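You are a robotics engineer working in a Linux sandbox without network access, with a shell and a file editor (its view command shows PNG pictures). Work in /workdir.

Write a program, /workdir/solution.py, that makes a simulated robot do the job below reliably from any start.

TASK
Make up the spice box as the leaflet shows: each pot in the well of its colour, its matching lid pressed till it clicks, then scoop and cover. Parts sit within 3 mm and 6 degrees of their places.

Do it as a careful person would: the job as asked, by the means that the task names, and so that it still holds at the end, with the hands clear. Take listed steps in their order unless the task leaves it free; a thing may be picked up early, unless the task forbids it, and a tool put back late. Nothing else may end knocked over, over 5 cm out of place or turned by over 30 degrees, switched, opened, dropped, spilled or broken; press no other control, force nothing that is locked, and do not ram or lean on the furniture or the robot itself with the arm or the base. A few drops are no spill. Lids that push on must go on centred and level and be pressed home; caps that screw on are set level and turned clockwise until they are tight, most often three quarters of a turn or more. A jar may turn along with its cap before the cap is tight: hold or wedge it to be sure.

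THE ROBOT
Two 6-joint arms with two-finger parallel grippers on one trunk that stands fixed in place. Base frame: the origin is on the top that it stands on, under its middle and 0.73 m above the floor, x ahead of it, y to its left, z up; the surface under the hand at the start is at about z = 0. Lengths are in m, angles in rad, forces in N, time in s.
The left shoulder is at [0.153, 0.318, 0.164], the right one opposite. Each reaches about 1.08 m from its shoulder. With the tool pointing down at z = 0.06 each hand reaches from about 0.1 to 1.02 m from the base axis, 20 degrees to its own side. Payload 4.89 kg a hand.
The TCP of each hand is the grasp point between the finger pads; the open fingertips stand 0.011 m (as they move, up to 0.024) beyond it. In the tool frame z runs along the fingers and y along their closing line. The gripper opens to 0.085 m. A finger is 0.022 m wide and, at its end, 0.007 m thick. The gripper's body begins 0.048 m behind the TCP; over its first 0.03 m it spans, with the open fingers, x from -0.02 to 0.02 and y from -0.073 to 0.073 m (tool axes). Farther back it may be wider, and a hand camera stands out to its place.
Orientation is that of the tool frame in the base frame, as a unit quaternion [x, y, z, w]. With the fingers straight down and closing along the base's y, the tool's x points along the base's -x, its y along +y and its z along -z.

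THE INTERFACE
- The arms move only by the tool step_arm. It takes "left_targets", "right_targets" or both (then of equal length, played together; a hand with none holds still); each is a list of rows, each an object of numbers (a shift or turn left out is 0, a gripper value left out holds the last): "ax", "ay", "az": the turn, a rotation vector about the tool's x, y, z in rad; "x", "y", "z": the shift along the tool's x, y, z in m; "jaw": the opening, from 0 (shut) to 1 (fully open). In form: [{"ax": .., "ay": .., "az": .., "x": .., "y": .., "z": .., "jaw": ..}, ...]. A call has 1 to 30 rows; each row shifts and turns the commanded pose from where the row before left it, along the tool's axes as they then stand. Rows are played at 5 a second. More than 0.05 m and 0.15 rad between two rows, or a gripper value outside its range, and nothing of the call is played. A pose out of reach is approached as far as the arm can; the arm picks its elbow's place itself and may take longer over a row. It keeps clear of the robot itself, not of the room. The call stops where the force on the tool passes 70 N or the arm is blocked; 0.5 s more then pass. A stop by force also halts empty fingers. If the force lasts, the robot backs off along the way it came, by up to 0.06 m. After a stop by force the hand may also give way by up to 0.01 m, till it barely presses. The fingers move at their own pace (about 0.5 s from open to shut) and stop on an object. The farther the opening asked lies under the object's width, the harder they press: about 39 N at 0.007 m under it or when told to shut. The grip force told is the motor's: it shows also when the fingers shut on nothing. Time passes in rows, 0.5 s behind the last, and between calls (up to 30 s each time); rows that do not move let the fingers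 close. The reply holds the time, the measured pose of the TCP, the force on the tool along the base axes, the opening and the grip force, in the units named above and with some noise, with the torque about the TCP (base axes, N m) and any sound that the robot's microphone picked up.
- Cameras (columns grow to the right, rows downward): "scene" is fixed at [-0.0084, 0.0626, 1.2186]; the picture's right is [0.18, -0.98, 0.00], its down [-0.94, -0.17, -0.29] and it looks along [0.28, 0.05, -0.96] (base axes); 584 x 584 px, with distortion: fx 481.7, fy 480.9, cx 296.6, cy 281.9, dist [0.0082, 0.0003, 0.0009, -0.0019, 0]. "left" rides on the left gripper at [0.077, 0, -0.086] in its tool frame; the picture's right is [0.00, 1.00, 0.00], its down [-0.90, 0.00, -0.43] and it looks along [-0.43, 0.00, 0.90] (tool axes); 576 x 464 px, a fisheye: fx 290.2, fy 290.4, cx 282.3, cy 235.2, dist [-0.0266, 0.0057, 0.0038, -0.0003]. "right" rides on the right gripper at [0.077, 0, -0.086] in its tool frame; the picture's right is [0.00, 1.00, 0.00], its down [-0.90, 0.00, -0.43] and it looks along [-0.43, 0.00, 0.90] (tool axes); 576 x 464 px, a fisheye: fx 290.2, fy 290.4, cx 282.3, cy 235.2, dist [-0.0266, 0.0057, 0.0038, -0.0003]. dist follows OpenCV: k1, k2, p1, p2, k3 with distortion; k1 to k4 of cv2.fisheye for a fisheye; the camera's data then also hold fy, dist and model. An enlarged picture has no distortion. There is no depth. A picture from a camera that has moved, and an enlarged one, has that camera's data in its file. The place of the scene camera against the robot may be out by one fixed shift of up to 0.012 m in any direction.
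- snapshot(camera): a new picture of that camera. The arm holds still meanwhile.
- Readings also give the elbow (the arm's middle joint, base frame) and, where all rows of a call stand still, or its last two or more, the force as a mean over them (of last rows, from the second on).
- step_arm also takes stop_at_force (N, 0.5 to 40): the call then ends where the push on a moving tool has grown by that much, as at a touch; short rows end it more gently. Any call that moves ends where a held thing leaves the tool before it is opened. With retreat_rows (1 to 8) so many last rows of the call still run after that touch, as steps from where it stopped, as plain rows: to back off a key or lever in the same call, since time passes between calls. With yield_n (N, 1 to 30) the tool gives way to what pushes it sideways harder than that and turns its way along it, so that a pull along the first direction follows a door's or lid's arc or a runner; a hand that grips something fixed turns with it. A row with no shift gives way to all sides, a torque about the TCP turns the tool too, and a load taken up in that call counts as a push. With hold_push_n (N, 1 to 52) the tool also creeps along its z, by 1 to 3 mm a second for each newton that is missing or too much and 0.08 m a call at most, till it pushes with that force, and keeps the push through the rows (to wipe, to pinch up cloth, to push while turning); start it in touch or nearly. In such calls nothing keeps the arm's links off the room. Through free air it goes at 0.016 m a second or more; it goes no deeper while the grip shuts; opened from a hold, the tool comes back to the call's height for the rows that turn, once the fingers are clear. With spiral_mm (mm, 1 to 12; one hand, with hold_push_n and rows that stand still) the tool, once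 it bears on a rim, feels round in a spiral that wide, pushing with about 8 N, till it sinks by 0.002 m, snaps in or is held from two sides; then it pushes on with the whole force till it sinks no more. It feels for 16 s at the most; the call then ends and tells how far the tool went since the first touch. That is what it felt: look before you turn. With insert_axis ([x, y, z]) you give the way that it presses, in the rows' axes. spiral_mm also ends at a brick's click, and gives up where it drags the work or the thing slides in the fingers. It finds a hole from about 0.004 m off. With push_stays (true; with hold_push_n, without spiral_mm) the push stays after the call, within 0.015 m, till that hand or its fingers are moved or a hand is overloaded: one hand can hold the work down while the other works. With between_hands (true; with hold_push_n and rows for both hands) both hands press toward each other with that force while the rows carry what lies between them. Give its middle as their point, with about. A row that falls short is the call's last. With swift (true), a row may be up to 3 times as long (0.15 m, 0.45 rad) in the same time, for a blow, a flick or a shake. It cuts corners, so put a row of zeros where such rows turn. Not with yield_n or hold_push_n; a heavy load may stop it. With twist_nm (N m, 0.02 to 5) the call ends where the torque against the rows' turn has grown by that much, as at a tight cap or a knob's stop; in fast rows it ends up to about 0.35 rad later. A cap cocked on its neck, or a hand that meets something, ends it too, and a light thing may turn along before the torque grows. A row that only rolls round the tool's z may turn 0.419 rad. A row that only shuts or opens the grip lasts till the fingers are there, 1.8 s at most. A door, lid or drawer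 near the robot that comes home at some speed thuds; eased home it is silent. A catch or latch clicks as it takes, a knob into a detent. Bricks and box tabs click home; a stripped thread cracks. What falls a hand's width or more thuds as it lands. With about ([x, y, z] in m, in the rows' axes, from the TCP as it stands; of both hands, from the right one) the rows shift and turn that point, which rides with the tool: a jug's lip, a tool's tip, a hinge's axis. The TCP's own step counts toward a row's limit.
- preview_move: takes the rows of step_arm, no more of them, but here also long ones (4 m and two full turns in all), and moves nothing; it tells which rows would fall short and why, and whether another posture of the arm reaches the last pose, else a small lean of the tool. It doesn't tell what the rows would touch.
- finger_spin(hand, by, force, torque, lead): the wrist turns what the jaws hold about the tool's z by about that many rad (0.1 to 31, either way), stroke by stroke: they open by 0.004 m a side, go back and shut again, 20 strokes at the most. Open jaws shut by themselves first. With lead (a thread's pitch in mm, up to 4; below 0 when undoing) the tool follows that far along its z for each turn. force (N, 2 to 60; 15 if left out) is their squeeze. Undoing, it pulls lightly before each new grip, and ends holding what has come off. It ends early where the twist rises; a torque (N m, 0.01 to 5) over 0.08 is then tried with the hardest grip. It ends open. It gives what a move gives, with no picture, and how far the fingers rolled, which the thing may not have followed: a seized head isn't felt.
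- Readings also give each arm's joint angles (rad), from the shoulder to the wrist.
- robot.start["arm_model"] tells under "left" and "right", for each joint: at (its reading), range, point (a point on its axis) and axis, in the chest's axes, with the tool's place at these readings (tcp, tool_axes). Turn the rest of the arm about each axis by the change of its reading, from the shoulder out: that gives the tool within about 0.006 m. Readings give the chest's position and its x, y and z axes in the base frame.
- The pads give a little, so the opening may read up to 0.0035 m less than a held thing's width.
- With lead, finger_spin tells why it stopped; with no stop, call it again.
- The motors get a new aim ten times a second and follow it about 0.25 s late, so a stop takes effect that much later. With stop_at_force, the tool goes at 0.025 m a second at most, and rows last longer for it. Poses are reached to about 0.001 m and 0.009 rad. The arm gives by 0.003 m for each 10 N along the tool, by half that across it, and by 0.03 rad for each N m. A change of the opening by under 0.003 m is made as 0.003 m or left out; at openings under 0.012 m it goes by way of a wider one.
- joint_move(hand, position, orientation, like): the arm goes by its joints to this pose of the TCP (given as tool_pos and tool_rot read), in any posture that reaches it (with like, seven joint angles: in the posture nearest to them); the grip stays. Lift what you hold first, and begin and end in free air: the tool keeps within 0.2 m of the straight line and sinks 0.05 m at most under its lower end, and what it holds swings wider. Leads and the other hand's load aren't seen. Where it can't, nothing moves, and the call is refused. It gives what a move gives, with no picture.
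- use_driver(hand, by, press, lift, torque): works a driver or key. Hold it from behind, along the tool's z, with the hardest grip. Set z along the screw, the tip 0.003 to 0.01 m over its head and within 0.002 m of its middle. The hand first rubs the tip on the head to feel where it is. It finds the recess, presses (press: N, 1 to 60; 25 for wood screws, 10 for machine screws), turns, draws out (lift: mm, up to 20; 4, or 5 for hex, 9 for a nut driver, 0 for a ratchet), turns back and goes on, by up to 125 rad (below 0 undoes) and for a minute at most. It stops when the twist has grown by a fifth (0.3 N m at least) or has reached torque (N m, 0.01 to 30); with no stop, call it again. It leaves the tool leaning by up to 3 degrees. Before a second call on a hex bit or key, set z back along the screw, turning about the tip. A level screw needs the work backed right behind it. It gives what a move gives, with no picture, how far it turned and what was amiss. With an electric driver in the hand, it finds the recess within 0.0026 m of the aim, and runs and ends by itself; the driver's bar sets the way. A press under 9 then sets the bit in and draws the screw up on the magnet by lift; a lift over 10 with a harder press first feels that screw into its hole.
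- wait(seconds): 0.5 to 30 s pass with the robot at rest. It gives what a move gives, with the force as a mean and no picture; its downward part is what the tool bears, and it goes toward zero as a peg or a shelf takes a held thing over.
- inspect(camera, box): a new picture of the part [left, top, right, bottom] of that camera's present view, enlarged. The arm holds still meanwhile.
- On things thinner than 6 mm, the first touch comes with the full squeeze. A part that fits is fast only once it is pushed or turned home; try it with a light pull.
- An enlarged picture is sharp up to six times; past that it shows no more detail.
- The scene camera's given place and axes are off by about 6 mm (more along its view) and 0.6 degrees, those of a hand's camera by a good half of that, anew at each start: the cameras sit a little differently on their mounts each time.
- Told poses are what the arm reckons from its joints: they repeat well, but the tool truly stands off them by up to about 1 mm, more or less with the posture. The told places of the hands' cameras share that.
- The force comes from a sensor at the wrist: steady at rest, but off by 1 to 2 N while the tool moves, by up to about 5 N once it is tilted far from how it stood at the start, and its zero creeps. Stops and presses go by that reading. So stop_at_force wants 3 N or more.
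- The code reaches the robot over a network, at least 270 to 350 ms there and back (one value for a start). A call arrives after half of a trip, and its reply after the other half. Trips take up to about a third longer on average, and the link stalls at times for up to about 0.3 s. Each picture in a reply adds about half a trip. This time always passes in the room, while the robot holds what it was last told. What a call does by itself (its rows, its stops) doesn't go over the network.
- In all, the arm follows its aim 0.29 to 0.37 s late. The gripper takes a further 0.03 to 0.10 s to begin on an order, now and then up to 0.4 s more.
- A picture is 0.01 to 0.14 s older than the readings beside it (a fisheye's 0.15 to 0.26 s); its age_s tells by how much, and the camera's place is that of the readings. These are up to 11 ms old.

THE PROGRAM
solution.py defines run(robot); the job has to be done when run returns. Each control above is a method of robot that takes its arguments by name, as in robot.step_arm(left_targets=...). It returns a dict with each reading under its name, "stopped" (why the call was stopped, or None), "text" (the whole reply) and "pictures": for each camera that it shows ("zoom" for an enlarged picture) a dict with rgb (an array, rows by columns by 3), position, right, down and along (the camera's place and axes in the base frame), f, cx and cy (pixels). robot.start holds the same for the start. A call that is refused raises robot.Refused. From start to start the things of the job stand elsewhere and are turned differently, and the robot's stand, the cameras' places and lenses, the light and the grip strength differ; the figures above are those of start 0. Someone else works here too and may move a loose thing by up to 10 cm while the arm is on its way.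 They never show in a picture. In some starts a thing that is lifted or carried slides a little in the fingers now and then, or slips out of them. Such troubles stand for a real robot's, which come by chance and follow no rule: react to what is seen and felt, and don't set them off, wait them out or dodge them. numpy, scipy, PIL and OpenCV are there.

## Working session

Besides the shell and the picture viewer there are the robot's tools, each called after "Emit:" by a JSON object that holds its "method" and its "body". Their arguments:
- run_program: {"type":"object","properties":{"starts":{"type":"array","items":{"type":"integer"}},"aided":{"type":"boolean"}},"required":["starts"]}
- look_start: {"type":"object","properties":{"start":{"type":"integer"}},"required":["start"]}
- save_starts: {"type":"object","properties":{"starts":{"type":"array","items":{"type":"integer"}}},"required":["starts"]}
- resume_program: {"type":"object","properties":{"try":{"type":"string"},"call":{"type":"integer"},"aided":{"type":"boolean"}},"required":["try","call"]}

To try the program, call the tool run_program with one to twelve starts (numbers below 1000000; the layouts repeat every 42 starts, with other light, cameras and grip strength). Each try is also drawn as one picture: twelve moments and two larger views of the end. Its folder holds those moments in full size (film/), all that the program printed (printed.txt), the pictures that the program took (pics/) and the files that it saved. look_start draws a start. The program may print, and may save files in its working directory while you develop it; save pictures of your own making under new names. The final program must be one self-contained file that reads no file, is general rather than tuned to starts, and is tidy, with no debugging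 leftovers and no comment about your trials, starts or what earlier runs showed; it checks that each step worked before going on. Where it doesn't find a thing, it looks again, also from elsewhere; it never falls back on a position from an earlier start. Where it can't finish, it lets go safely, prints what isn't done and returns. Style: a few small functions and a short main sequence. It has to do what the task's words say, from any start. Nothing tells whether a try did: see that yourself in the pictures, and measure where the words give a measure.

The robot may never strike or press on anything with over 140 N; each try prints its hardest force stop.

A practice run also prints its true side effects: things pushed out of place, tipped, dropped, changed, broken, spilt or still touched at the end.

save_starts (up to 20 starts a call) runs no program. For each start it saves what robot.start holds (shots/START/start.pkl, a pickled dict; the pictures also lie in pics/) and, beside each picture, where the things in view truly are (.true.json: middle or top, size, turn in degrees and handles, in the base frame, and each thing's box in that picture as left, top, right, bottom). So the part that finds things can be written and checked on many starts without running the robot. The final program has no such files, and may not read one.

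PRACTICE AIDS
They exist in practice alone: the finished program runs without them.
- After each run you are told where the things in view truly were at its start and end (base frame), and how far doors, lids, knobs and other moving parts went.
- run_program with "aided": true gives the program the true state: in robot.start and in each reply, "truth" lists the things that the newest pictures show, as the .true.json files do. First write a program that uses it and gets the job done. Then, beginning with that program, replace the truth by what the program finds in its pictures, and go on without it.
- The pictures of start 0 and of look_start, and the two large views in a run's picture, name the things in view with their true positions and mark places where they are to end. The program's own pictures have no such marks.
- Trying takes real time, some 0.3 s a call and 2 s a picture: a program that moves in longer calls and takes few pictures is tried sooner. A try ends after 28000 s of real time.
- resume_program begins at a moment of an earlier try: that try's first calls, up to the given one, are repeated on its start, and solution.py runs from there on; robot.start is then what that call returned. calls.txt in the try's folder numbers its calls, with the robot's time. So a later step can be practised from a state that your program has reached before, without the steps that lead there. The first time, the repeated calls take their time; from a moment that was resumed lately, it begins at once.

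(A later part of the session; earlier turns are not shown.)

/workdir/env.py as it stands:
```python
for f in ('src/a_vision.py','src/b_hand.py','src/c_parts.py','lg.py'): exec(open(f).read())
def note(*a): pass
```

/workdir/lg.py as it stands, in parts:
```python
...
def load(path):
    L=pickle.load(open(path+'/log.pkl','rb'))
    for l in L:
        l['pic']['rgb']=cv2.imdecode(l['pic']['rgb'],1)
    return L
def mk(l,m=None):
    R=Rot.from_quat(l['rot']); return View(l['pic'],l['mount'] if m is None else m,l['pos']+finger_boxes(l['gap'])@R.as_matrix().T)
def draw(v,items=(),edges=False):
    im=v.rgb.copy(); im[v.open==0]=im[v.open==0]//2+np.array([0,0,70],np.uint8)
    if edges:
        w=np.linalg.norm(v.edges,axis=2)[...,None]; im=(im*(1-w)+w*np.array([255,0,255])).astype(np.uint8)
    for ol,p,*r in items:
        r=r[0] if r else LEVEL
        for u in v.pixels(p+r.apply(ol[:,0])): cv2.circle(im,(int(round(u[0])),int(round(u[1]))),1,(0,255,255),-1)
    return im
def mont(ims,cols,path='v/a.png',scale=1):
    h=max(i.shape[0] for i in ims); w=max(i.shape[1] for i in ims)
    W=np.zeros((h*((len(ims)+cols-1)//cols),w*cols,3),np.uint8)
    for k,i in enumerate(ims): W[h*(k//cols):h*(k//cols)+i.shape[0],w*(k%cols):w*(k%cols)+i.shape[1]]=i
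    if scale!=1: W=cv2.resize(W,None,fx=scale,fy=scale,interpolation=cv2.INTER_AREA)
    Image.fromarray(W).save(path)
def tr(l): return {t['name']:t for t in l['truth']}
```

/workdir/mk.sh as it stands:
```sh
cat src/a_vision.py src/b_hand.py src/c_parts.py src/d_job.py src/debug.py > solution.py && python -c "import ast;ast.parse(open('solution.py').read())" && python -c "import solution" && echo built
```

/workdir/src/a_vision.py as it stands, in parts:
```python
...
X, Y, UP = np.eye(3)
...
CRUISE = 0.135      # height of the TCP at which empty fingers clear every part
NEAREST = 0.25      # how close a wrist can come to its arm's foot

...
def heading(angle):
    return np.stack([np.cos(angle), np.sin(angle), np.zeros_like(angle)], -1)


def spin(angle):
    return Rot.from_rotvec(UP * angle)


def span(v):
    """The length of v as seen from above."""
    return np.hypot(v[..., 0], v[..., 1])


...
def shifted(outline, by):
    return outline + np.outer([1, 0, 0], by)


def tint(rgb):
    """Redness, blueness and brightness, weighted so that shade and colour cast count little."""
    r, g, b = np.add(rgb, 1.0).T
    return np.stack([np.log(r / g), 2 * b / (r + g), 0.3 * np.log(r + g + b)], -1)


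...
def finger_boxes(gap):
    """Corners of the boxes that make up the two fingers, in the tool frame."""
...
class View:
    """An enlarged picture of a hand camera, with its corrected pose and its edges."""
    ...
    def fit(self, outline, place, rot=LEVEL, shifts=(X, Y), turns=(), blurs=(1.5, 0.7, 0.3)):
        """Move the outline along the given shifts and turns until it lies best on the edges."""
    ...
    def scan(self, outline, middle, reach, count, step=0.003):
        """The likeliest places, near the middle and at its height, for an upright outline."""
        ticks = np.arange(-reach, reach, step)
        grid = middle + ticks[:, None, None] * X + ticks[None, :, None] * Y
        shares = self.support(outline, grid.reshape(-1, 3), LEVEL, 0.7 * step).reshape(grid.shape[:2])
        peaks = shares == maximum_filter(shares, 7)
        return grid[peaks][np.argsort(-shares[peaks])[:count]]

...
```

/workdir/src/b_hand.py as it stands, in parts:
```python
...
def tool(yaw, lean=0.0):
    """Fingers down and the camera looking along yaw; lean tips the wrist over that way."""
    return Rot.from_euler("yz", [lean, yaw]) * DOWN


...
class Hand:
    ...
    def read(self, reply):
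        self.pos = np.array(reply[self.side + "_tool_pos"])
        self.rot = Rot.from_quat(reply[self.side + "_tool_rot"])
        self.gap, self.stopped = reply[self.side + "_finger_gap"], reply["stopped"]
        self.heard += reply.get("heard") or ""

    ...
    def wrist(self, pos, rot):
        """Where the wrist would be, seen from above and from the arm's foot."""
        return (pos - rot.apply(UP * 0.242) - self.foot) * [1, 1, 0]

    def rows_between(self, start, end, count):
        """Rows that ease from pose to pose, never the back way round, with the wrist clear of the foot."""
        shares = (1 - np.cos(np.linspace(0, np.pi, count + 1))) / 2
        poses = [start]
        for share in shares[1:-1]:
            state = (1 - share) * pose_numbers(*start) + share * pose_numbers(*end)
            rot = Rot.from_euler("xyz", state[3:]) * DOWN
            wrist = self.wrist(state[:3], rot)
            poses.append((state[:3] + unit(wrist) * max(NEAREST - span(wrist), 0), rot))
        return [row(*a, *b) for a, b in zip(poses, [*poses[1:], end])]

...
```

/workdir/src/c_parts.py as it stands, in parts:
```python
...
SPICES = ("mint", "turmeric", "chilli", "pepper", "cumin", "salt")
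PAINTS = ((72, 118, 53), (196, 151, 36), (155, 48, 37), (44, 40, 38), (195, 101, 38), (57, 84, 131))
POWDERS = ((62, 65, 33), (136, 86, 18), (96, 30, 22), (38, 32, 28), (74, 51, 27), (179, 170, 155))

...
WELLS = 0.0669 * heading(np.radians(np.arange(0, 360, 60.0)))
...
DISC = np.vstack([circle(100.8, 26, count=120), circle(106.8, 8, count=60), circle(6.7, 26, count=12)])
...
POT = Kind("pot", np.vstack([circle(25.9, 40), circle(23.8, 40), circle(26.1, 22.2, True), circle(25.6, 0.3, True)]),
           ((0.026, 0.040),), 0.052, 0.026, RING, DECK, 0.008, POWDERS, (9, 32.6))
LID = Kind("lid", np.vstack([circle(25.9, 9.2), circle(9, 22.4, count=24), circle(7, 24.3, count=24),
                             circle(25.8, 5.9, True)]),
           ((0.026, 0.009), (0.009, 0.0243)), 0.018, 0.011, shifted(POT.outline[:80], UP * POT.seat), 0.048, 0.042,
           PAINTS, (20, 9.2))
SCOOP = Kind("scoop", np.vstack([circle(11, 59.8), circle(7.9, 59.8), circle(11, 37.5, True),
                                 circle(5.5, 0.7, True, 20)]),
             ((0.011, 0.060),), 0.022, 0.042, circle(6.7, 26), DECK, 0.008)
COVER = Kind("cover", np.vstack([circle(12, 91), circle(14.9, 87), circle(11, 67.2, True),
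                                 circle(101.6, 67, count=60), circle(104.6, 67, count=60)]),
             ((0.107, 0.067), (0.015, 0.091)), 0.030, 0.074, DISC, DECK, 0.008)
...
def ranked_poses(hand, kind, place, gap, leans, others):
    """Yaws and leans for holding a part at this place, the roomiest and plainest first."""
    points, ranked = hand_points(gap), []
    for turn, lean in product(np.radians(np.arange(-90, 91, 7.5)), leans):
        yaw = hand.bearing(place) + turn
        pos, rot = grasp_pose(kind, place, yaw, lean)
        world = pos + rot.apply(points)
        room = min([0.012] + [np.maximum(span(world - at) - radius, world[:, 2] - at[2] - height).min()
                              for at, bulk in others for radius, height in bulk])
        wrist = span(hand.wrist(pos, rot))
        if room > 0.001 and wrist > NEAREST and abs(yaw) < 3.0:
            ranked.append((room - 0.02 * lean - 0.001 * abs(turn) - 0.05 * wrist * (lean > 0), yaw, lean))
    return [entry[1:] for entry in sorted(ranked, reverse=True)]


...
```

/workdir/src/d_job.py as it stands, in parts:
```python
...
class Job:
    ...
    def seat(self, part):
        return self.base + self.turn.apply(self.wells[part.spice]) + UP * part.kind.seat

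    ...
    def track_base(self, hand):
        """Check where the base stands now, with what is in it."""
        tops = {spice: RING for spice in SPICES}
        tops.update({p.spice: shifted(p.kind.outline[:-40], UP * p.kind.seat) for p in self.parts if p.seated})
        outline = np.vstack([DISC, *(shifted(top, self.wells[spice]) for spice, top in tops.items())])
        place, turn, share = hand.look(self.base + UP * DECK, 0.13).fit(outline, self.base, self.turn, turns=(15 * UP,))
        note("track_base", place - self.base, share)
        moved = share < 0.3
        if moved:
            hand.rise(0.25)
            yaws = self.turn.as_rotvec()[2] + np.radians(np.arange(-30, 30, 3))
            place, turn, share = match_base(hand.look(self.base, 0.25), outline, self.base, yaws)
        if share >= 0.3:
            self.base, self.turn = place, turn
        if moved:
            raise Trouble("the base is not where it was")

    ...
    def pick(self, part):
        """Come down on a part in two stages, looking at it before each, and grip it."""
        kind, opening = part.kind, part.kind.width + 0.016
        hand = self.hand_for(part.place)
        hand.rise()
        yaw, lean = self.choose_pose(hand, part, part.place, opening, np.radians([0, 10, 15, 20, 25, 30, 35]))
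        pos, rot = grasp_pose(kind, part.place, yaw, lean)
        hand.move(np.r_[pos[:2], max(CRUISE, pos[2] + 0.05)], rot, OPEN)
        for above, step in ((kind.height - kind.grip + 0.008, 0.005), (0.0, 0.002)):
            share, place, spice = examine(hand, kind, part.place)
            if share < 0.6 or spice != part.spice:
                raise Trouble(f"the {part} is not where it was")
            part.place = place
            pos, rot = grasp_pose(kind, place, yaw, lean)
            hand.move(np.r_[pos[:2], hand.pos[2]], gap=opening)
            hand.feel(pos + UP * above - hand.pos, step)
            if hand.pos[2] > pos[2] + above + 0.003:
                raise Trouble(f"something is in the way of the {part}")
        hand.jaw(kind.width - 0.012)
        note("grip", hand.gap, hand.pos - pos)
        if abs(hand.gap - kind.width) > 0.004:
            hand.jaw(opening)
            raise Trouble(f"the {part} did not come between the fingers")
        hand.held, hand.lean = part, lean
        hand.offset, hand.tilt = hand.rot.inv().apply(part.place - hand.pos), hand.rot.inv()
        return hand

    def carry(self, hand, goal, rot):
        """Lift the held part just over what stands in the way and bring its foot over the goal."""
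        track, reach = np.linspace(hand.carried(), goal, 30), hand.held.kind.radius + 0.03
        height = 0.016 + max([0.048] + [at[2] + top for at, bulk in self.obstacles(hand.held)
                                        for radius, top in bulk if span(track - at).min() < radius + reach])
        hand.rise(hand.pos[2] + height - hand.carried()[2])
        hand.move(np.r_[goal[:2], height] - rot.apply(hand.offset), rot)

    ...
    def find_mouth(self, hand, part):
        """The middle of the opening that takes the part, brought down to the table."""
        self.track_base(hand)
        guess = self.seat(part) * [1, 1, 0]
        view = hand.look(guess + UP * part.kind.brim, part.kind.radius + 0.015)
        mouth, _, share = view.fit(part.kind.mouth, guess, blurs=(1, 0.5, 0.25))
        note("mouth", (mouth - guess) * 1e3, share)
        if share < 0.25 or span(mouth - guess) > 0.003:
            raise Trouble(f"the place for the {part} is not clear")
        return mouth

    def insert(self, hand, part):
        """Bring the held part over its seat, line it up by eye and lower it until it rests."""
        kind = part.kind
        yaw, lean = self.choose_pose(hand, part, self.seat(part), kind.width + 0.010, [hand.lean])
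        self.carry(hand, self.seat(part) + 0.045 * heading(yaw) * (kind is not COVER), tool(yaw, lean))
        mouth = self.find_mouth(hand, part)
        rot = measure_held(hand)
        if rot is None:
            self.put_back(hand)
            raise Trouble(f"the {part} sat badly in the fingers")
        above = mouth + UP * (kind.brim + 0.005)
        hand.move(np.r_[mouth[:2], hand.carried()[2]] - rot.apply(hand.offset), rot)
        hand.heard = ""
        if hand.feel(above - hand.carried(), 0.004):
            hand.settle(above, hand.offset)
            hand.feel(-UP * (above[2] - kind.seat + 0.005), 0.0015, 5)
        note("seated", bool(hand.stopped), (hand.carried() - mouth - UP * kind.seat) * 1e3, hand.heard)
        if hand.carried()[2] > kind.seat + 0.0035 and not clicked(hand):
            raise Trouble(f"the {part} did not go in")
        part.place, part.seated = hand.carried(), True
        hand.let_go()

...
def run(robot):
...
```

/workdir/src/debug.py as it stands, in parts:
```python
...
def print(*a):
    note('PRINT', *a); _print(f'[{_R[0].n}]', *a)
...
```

```bash
cd /workdir && python - <<'E'
import re
def sub(f,a,b):
    s=open(f).read(); assert s.count(a)==1,(f,a,s.count(a)); open(f,'w').write(s.replace(a,b))
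sub('src/a_vision.py','''    """Redness, blueness and brightness, weighted so that shade and colour cast count little."""
    r, g, b = np.add(rgb, 1.0).T
    return np.stack([np.log(r / g), 2 * b / (r + g), 0.3 * np.log(r + g + b)], -1)''','''    """Two measures of hue and one of brightness, weighted so that shade counts little."""
    r, g, b = np.add(rgb, 1.0).T
    total = r + g + b
    return np.stack([(r - g) / total, (g - b) / total, 0.08 * np.log(total)], -1)''')
sub('src/a_vision.py','NEAREST = 0.25      # how close a wrist can come to its arm\'s foot','NEAREST = 0.27      # how close a wrist can come to its arm\'s foot in any pose')
sub('src/c_parts.py','PAINTS = ((72, 118, 53), (196, 151, 36), (155, 48, 37), (44, 40, 38), (195, 101, 38), (57, 84, 131))','PAINTS = ((68, 116, 50), (192, 146, 32), (158, 47, 36), (40, 37, 35), (200, 104, 34), (48, 76, 123))')
sub('src/c_parts.py','POWDERS = ((62, 65, 33), (136, 86, 18), (96, 30, 22), (38, 32, 28), (74, 51, 27), (179, 170, 155))','POWDERS = ((65, 67, 34), (150, 96, 22), (113, 34, 26), (57, 49, 42), (91, 64, 35), (180, 172, 158))')
sub('src/c_parts.py','''        if room > 0.001 and wrist > NEAREST and abs(yaw) < 3.0:
            ranked.append((room - 0.02 * lean - 0.001 * abs(turn) - 0.05 * wrist * (lean > 0), yaw, lean))''','''        strain = 0.02 * lean + 0.001 * abs(turn) + 0.05 * wrist * (lean > 0) + 0.3 * max(NEAREST - wrist, 0)
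        if room > 0.001 and wrist > NEAREST - 0.02 and abs(yaw) < 3.0:
            ranked.append((room - strain, yaw, lean))''')
sub('src/b_hand.py','''        poses = [start]
''','''        poses, nearest = [start], min(NEAREST, span(self.wrist(*start)), span(self.wrist(*end)))
''')
sub('src/b_hand.py','max(NEAREST - span(wrist), 0)','max(nearest - span(wrist), 0)')
sub('src/d_job.py','np.radians([0, 10, 15, 20, 25, 30, 35])','np.radians([0, *range(10, 50, 5)])')
sub('src/d_job.py','''        mouth, _, share = view.fit(part.kind.mouth, guess, blurs=(1, 0.5, 0.25))
''','''        seed = view.scan(part.kind.mouth, guess, 0.003, 1, 0.0005)[0]
        mouth, _, share = view.fit(part.kind.mouth, seed, blurs=(0.3,))
''')
sub('src/d_job.py','''        self.carry(hand, self.seat(part) + 0.045 * heading(yaw) * (kind is not COVER), tool(yaw, lean))''','''        aside = (0.045 + 0.04 * lean) * heading(yaw) * (kind is not COVER)
        self.carry(hand, self.seat(part) + aside, tool(yaw, lean))''')
E
cat > t14.py <<'E'
exec(open('env.py').read())
from multiprocessing import Pool
K={k.name:k for k in (POT,LID,SCOOP,COVER)}
def one(run):
    out=[]; rng=np.random.default_rng(0)
    for i,l in enumerate(load(run)):
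        if l['name']!='find_mouth' or not l['truth']: continue
        w=l['held'].split(); k=K[w[-1]]; T=tr(l)
        guess=l['place']*[1,1,0]
        R=Rot.from_quat(l['rot']); hid=list(l['pos']+finger_boxes(l['gap'])@R.as_matrix().T)
        hn=[t for n,t in T.items() if n.endswith(l['held'])]
        if hn and k is not COVER: hid.append(np.r_[hn[0]['centre'][:2],hn[0]['foot_top_z'][0]]+k.outline[:,0])
        v=View(l['pic'],l['mount'],hid)
        res=[]
        for d in ([0,0,0],[.0015,0,0],[-.001,.0012,0],[-.0008,-.0015,0]):
            g=guess+d
            a=v.fit(k.mouth,g,blurs=(1,.5,.25)); b=v.fit(k.mouth,v.scan(k.mouth,g,0.003,1,0.0005)[0],blurs=(0.3,))
            res.append(np.r_[(a[0]-guess)[:2]*1e3,a[2],(b[0]-guess)[:2]*1e3,b[2]])
        out.append((run[5:],i,l['held'],np.array(res)))
    return out
if __name__=='__main__':
    O=sum(Pool(6).map(one,sorted(glob.glob('runs/016_*'))),[])
    for kn in K:
        A=np.array([o[3] for o in O if o[2].endswith(kn)])
        print(kn,len(A),'old spread',np.ptp(A[:,:,:2],axis=1).max(1).round(1).tolist()[:0],(np.ptp(A[:,:,:2],axis=1).max(1)>0.5).sum(),'new spread',np.ptp(A[:,:,3:5],axis=1).max(),'new share min/med',A[:,:,5].min(),np.median(A[:,:,5]),'max off',np.abs(A[:,:,3:5]).max())
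    for o in O:
        if o[3][:,5].min()<0.45 or np.ptp(o[3][:,3:5],axis=0).max()>0.4 or np.abs(o[3][0,3:5]).max()>1.6: print(o[:3],o[3][:,3:].round(2).tolist())
E
nproc; time python t14.py
```

```text
2
pot 73 old spread [] 0 new spread 0.027490997314472132 new share min/med 0.7433066569992901 0.8726349238727357 max off 0.7406600952148401
lid 75 old spread [] 33 new spread 2.2326243400573738 new share min/med 0.4307235524170482 0.9799716882324103 max off 2.5273559570312965
scoop 12 old spread [] 0 new spread 0.03842468261718024 new share min/med 0.7685042864372487 0.8246739929620077 max off 0.727709960937517
cover 12 old spread [] 0 new spread 0.049731445312506395 new share min/med 0.33206866451113337 0.42613746508118966 max off 0.5039672851562538
('016_start11', 122, 'cover') [[0.16, 0.2, 0.39], [0.16, 0.2, 0.39], [0.19, 0.2, 0.39], [0.19, 0.21, 0.39]]
('016_start12', 125, 'cover') [[-0.19, -0.05, 0.42], [-0.19, -0.05, 0.42], [-0.19, -0.05, 0.42], [-0.19, -0.05, 0.42]]
('016_start13', 131, 'cover') [[-0.43, 0.19, 0.42], [-0.43, 0.19, 0.42], [-0.43, 0.21, 0.42], [-0.42, 0.24, 0.42]]
('016_start14', 126, 'cover') [[-0.18, 0.16, 0.35], [-0.18, 0.16, 0.35], [-0.2, 0.18, 0.35], [-0.16, 0.19, 0.35]]
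('016_start15', 177, 'cover') [[-0.38, 0.45, 0.43], [-0.38, 0.45, 0.43], [-0.39, 0.45, 0.43], [-0.4, 0.45, 0.43]]
('016_start2', 140, 'cover') [[-0.0, -0.02, 0.33], [-0.0, -0.02, 0.33], [-0.01, -0.02, 0.33], [-0.02, -0.02, 0.33]]
('016_start3', 185, 'cover') [[-0.09, 0.05, 0.45], [-0.09, 0.05, 0.45], [-0.05, 0.03, 0.45], [-0.09, 0.07, 0.45]]
('016_start4', 140, 'cover') [[-0.13, 0.5, 0.43], [-0.13, 0.5, 0.43], [-0.14, 0.5, 0.43], [-0.13, 0.5, 0.43]]
('016_start5', 128, 'mint lid') [[-2.12, 0.14, 0.91], [-2.1, 0.15, 0.91], [-2.11, 0.15, 0.91], [-2.12, 0.14, 0.91]]
('016_start6', 115, 'mint lid') [[-1.58, 1.58, 0.97], [-1.58, 1.58, 0.97], [-1.58, 1.57, 0.97], [-1.31, -0.65, 0.43]]
('016_start6', 157, 'cover') [[-0.35, 0.05, 0.42], [-0.35, 0.05, 0.42], [-0.35, 0.05, 0.42], [-0.37, 0.04, 0.42]]
('016_start8', 100, 'pepper lid') [[-0.73, 1.59, 0.99], [-0.73, 1.59, 0.99], [-0.74, 1.6, 0.99], [-2.53, 0.23, 0.45]]
('016_start8', 124, 'cover') [[-0.09, 0.24, 0.44], [-0.09, 0.24, 0.44], [-0.11, 0.22, 0.44], [-0.09, 0.24, 0.44]]
real	0m17.530s
user	0m31.667s
sys	0m1.772s
```

```bash
cd /workdir && cat > t15.py <<'E'
exec(open('env.py').read())
for run,idx in (('runs/016_start5',128),('runs/016_start6',115),('runs/016_start8',100),('runs/016_start15',177)):
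    L=load(run); l=L[idx]; T=tr(l); n=l['held'].split()[0]+' pot'
    print(run,l['held'],l['side'],'guess',l['place'].round(4),[(k,T[k]['centre'],T[k].get('turn'),T[k].get('foot_top_z')) for k in T if k==n or 'base' in k])
print(T['spice box base'])
E
python t15.py; grep -h "mouth\|track_base" runs/016_start5/notes.txt | cut -c1-100
```

```text
runs/016_start5 mint lid right guess [ 0.3988 -0.0263  0.048 ] [('spice box base', [0.34, -0.06, 0.013], None, [0.0, 0.026]), ('mint pot', [0.397, -0.027, 0.028], None, [0.008, 0.048])]
runs/016_start6 mint lid right guess [ 0.4201 -0.0449  0.048 ] [('spice box base', [0.364, -0.083, 0.013], None, [0.0, 0.026]), ('mint pot', [0.418, -0.044, 0.028], None, [0.008, 0.048])]
runs/016_start8 pepper lid right guess [ 0.283  -0.0943  0.048 ] [('spice box base', [0.34, -0.06, 0.013], None, [0.0, 0.026]), ('pepper pot', [0.282, -0.093, 0.028], None, [0.008, 0.048])]
runs/016_start15 cover right guess [ 0.3421 -0.0606  0.026 ] [('spice box base', [0.341, -0.06, 0.013], None, [0.0, 0.026])]
{'name': 'spice box base', 'centre': [0.341, -0.06, 0.013], 'size': [0.214, 0.214, 0.026], 'yaw': -90.0, 'tilt': 0, 'foot_top_z': [0.0, 0.026]}
  76 p47   129.6 track_base [0.0004 0.0003 0.0000] 0.807
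  77 p48   129.6 mouth [-0.1 -0.2 0.0] 0.923
  98 p53   173.6 track_base [0.0000 -0.0004 0.0000] 0.805
  99 p54   173.6 mouth [0.1 -0.3 0.0] 0.804
 120 p59   215.5 track_base [-0.0003 -0.0001 0.0000] 0.791
 121 p60   215.5 mouth [0.2 -0.1 0.0] 0.873
 171 p85   301.6 track_base [-0.0001 -0.0005 0.0000] 0.784
 172 p86   301.6 mouth [0.3 -0.1 0.0] 1.045
 230 p115  394.8 track_base [-0.0002 0.0004 0.0000] 0.749
 231 p116  394.8 mouth [0.2 -0.3 0.0] 0.813
 254 p121  436.2 track_base [0.0001 0.0006 0.0000] 0.724
 255 p122  436.2 mouth [-0.0 -0.1 0.0] 0.880
 282 p127  492.6 track_base [-0.0001 -0.0003 0.0000] 0.658
 283 p128  492.6 mouth [-2.1 0.2 0.0] 0.922
 310 p133  550.4 track_base [0.0009 0.0000 0.0000] 0.674
 311 p134  550.4 mouth [-0.0 -0.2 0.0] 0.945
 342 p139  615.6 track_base [-0.0001 0.0003 0.0000] 0.688
 343 p140  615.6 mouth [0.2 -0.4 0.0] 0.901
 378 p145  681.9 track_base [0.0004 -0.0009 0.0000] 0.585
 379 p146  681.9 mouth [-1.3 0.6 0.0] 1.004
 415 p151  751.2 track_base [-0.0004 0.0004 0.0000] 0.662
 416 p152  751.2 mouth [-0.1 -0.1 0.0] 0.867
 448 p157  809.4 track_base [-0.0000 0.0006 0.0000] 0.523
 449 p158  809.4 mouth [0.0 0.1 0.0] 0.942
 479 p163  867.8 track_base [0.0006 -0.0008 0.0000] 0.499
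 480 p164  867.8 mouth [-0.0 0.2 0.0] 0.783
 507 p169  919.5 track_base [0.0000 -0.0004 0.0000] 0.419
 508 p170  919.5 mouth [-0.5 0.0 0.0] 0.465
```

```bash
cd /workdir && sed -i 's/view.scan(part.kind.mouth, guess, 0.003, 1, 0.0005)/view.scan(part.kind.mouth, guess, 0.004, 1, 0.0005)/; s/if share < 0.25 or span(mouth - guess) > 0.003:/if share < 0.25:/' src/d_job.py && for d in runs/016_start*; do echo $d $(grep -A40 "== cover" $d/notes.txt | grep "track_base\|mouth\|held\|examine" | awk '{print $4,$NF}'); done; cat > t16.py <<'E'
exec(open('env.py').read())
ims=[]
for run in ('runs/016_start2','runs/016_start14'):
    L=load(run); 
    i=max(j for j,l in enumerate(L) if l['name']=='find_mouth')
    for l in L[i-1:i+2]:
        v=mk(l); g=l['place']*[1,1,0]
        ims.append(draw(v,[(DISC,g)] if l['name']!='measure_held' else [],edges=l['name']=='find_mouth'))
mont(ims,3)
E
python t16.py
```

```text
runs/016_start10 examine 0.824 examine 0.865 track_base 0.452 mouth 0.487 held 0.828 examine 0.779
runs/016_start11 examine 0.754 examine 0.781 track_base 0.412 mouth 0.419 held 0.752 examine 0.764
runs/016_start12 examine 0.824 examine 0.827 track_base 0.424 mouth 0.445 held 0.784 examine 0.826
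runs/016_start13 examine 0.813 examine 0.792 track_base 0.438 mouth 0.438 held 0.776 examine 0.800
runs/016_start14 examine 0.817 examine 0.837 track_base 0.367 mouth 0.375 held 0.788 examine 0.756
runs/016_start15 examine 0.784 examine 0.805 track_base 0.397 mouth 0.452 held 0.768 examine 0.705
runs/016_start2 examine 0.797 examine 0.825 track_base 0.365 mouth 0.336 held 0.796 examine 0.793
runs/016_start3 examine 0.818 examine 0.849 track_base 0.481 mouth 0.464 held 0.824 examine 0.809
runs/016_start4 examine 0.843 examine 0.841 track_base 0.416 mouth 0.447 held 0.806 examine 0.822
runs/016_start5 examine 0.834 examine 0.846 track_base 0.419 mouth 0.465 held 0.797 examine 0.738
runs/016_start6 examine 0.813 examine 0.848 track_base 0.462 mouth 0.429 held 0.803 examine 0.765
runs/016_start8 examine 0.815 examine 0.857 track_base 0.429 mouth 0.466 held 0.823 examine 0.779
```

View /workdir/v/a.png

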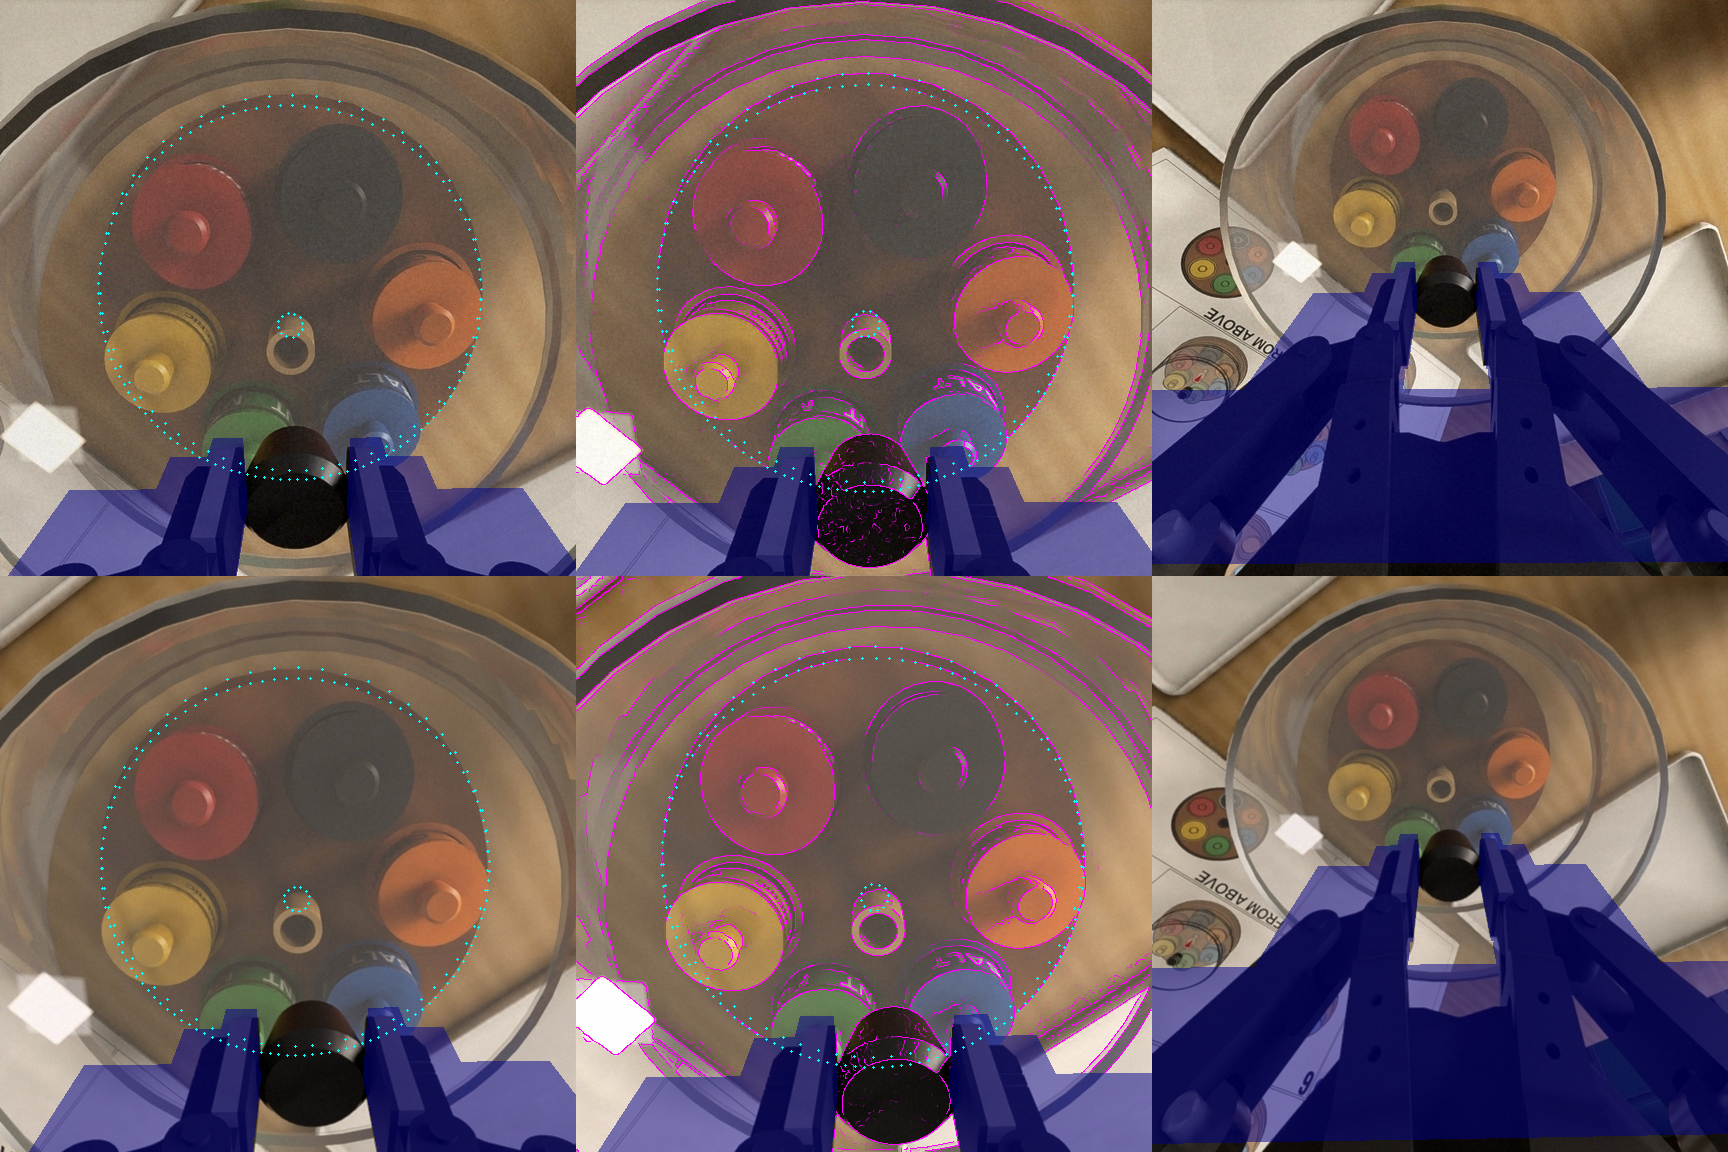

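```bash
cd /workdir && cat > t17.py <<'E'
exec(open('env.py').read())
from multiprocessing import Pool
def one(run):
    L=load(run); rng=np.random.default_rng(1)
    i=max(j for j,l in enumerate(L) if l['name']=='find_mouth'); l=L[i-1]; T=tr(l)
    base=l['place']*[1,1,0]
    # wells from truth
    allT={}
    for m in L[:i+1]:
        if m['truth']: allT.update(tr(m))
    c=np.array(allT['spice box base']['centre'])*[1,1,0]
    W=[np.array(allT[s+' lid']['centre'])*[1,1,0]-c for s in SPICES]
    a=np.angle(np.sum([np.exp(6j*np.arctan2(w[1],w[0])) for w in W]))/6; turn=spin(a)
    v=mk(l); res=[]
    lid=shifted(LID.outline[:-40],UP*LID.seat)
    outs=[np.vstack([DISC,*(shifted(lid,w) for w in WELLS),shifted(SCOOP.outline[:-40],UP*SCOOP.seat)]),
          np.vstack([DISC[120:180],*(shifted(lid[:40],w) for w in WELLS),shifted(SCOOP.outline[:80],UP*SCOOP.seat)])]
    for o in outs:
        p,r,s=v.fit(o,base,turn,turns=(15*UP,))
        wrong=[v.fit(o,base+heading(np.array(rng.uniform(0,7)))*d,turn,turns=(15*UP,))[2] for d in (0.008,0.012,0.02,0.04,0.067)]
        res.append('%.2f %s wrong %.2f'%(s,((p-c)[:2]*1e3).round(1),max(wrong)))
    v=mk(L[i]); wrong=[v.fit(DISC,v.scan(DISC,base+heading(np.array(rng.uniform(0,7)))*d,0.004,1,0.0005)[0],blurs=(0.3,))[2] for d in (0.008,0.012,0.02,0.04,0.067)]
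    return run[5:],res,'mouth wrong %.2f'%max(wrong)
if __name__=='__main__':
    for o in Pool(2).map(one,sorted(glob.glob('runs/016_*'))): print(*o)
E
time python t17.py
```

```text
016_start10 ['0.44 [ 0.2 -0.1] wrong 0.44', '0.52 [ 0.3 -0. ] wrong 0.52'] mouth wrong 0.12
016_start11 ['0.39 [ 1.  -0.9] wrong 0.39', '0.45 [ 1.  -0.7] wrong 0.45'] mouth wrong 0.27
016_start12 ['0.40 [0.1 0.5] wrong 0.40', '0.47 [0.1 0.8] wrong 0.47'] mouth wrong 0.42
016_start13 ['0.42 [ 0.3 -0.5] wrong 0.42', '0.55 [ 0.2 -0.5] wrong 0.55'] mouth wrong 0.42
016_start14 ['0.35 [ 0.5 -0.7] wrong 0.35', '0.40 [ 0.2 -0.1] wrong 0.40'] mouth wrong 0.24
016_start15 ['0.38 [ 1.  -0.6] wrong 0.38', '0.47 [ 0.8 -0.2] wrong 0.47'] mouth wrong 0.43
016_start2 ['0.35 [ 1.3 -0.6] wrong 0.35', '0.49 [ 1.2 -0.5] wrong 0.49'] mouth wrong 0.10
016_start3 ['0.46 [0.1 0.9] wrong 0.46', '0.60 [0.1 1. ] wrong 0.60'] mouth wrong 0.30
016_start4 ['0.40 [0.2 0. ] wrong 0.40', '0.47 [0.2 0. ] wrong 0.47'] mouth wrong 0.29
016_start5 ['0.40 [0.7 0.4] wrong 0.40', '0.51 [0.7 0.6] wrong 0.51'] mouth wrong 0.46
016_start6 ['0.44 [ 1.6 -0.5] wrong 0.44', '0.58 [ 1.6 -0.5] wrong 0.58'] mouth wrong 0.42
016_start8 ['0.42 [-0.3  0.2] wrong 0.42', '0.54 [-0.2  0.1] wrong 0.54'] mouth wrong 0.26
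real	0m6.826s
user	0m11.417s
sys	0m0.709s
```

```bash
cd /workdir && python - <<'E'
s=open('t17.py').read()
s=s.replace("wrong=[v.fit(o,base+heading(np.array(rng.uniform(0,7)))*d,turn,turns=(15*UP,))[2] for d in (0.008,0.012,0.02,0.04,0.067)]","wrong=[f[2] for f in [v.fit(o,base+heading(np.array(rng.uniform(0,7)))*d,turn,turns=(15*UP,)) for d in (0.008,0.012,0.02,0.04,0.067)*3] if span(f[0]-c)>0.003]")
s=s.replace("wrong=[v.fit(DISC,v.scan(DISC,base+heading(np.array(rng.uniform(0,7)))*d,0.004,1,0.0005)[0],blurs=(0.3,))[2] for d in (0.008,0.012,0.02,0.04,0.067)]","wrong=[f[2] for f in [v.fit(DISC,v.scan(DISC,base+heading(np.array(rng.uniform(0,7)))*d,0.004,1,0.0005)[0],blurs=(0.3,)) for d in (0.002,0.004,0.008,0.012,0.02,0.04,0.067)*2] if span(f[0]-c)>0.003]")
open('t17.py','w').write(s)
E
time python t17.py
```

```text
016_start10 ['0.44 [ 0.2 -0.1] wrong 0.05', '0.52 [ 0.3 -0. ] wrong 0.25'] mouth wrong 0.28
016_start11 ['0.39 [ 1.  -0.9] wrong 0.06', '0.45 [ 1.  -0.7] wrong 0.20'] mouth wrong 0.27
016_start12 ['0.40 [0.1 0.5] wrong 0.07', '0.47 [0.1 0.8] wrong 0.22'] mouth wrong 0.13
016_start13 ['0.42 [ 0.3 -0.5] wrong 0.07', '0.55 [ 0.2 -0.5] wrong 0.17'] mouth wrong 0.28
016_start14 ['0.35 [ 0.5 -0.7] wrong 0.05', '0.40 [ 0.2 -0.1] wrong 0.21'] mouth wrong 0.24
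016_start15 ['0.38 [ 1.  -0.6] wrong 0.05', '0.47 [ 0.8 -0.2] wrong 0.21'] mouth wrong 0.29
016_start2 ['0.35 [ 1.3 -0.6] wrong 0.06', '0.49 [ 1.2 -0.5] wrong 0.19'] mouth wrong 0.27
016_start3 ['0.46 [0.1 0.9] wrong 0.11', '0.60 [0.1 1. ] wrong 0.11'] mouth wrong 0.18
016_start4 ['0.40 [0.2 0. ] wrong 0.05', '0.47 [0.2 0. ] wrong 0.19'] mouth wrong 0.29
016_start5 ['0.40 [0.7 0.4] wrong 0.06', '0.51 [0.7 0.6] wrong 0.19'] mouth wrong 0.25
016_start6 ['0.44 [ 1.6 -0.5] wrong 0.06', '0.58 [ 1.6 -0.5] wrong 0.16'] mouth wrong 0.31
016_start8 ['0.42 [-0.3  0.2] wrong 0.06', '0.54 [-0.2  0.1] wrong 0.16'] mouth wrong 0.26
real	0m13.729s
user	0m25.162s
sys	0m1.137s
```

```bash
cd /workdir && cat > sub.py <<'E'
def sub(f,a,b):
    s=open(f).read(); assert s.count(a)==1,(f,a,s.count(a)); open(f,'w').write(s.replace(a,b))
E
python - <<'E'
from sub import sub
sub('src/d_job.py','moved = share < 0.3','moved = share < 0.22')
sub('src/d_job.py','if share >= 0.3:','if share >= 0.22:')
sub('src/d_job.py','view.scan(part.kind.mouth, guess, 0.004, 1, 0.0005)[0]','view.scan(part.kind.mouth, guess, 0.004 if part.kind is LID else 0.002, 1, 0.0005)[0]')
sub('src/d_job.py','if share < 0.25:','if share < (0.2 if part.kind is COVER else 0.5):')
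E
sh mk.sh
```

```text
built
```

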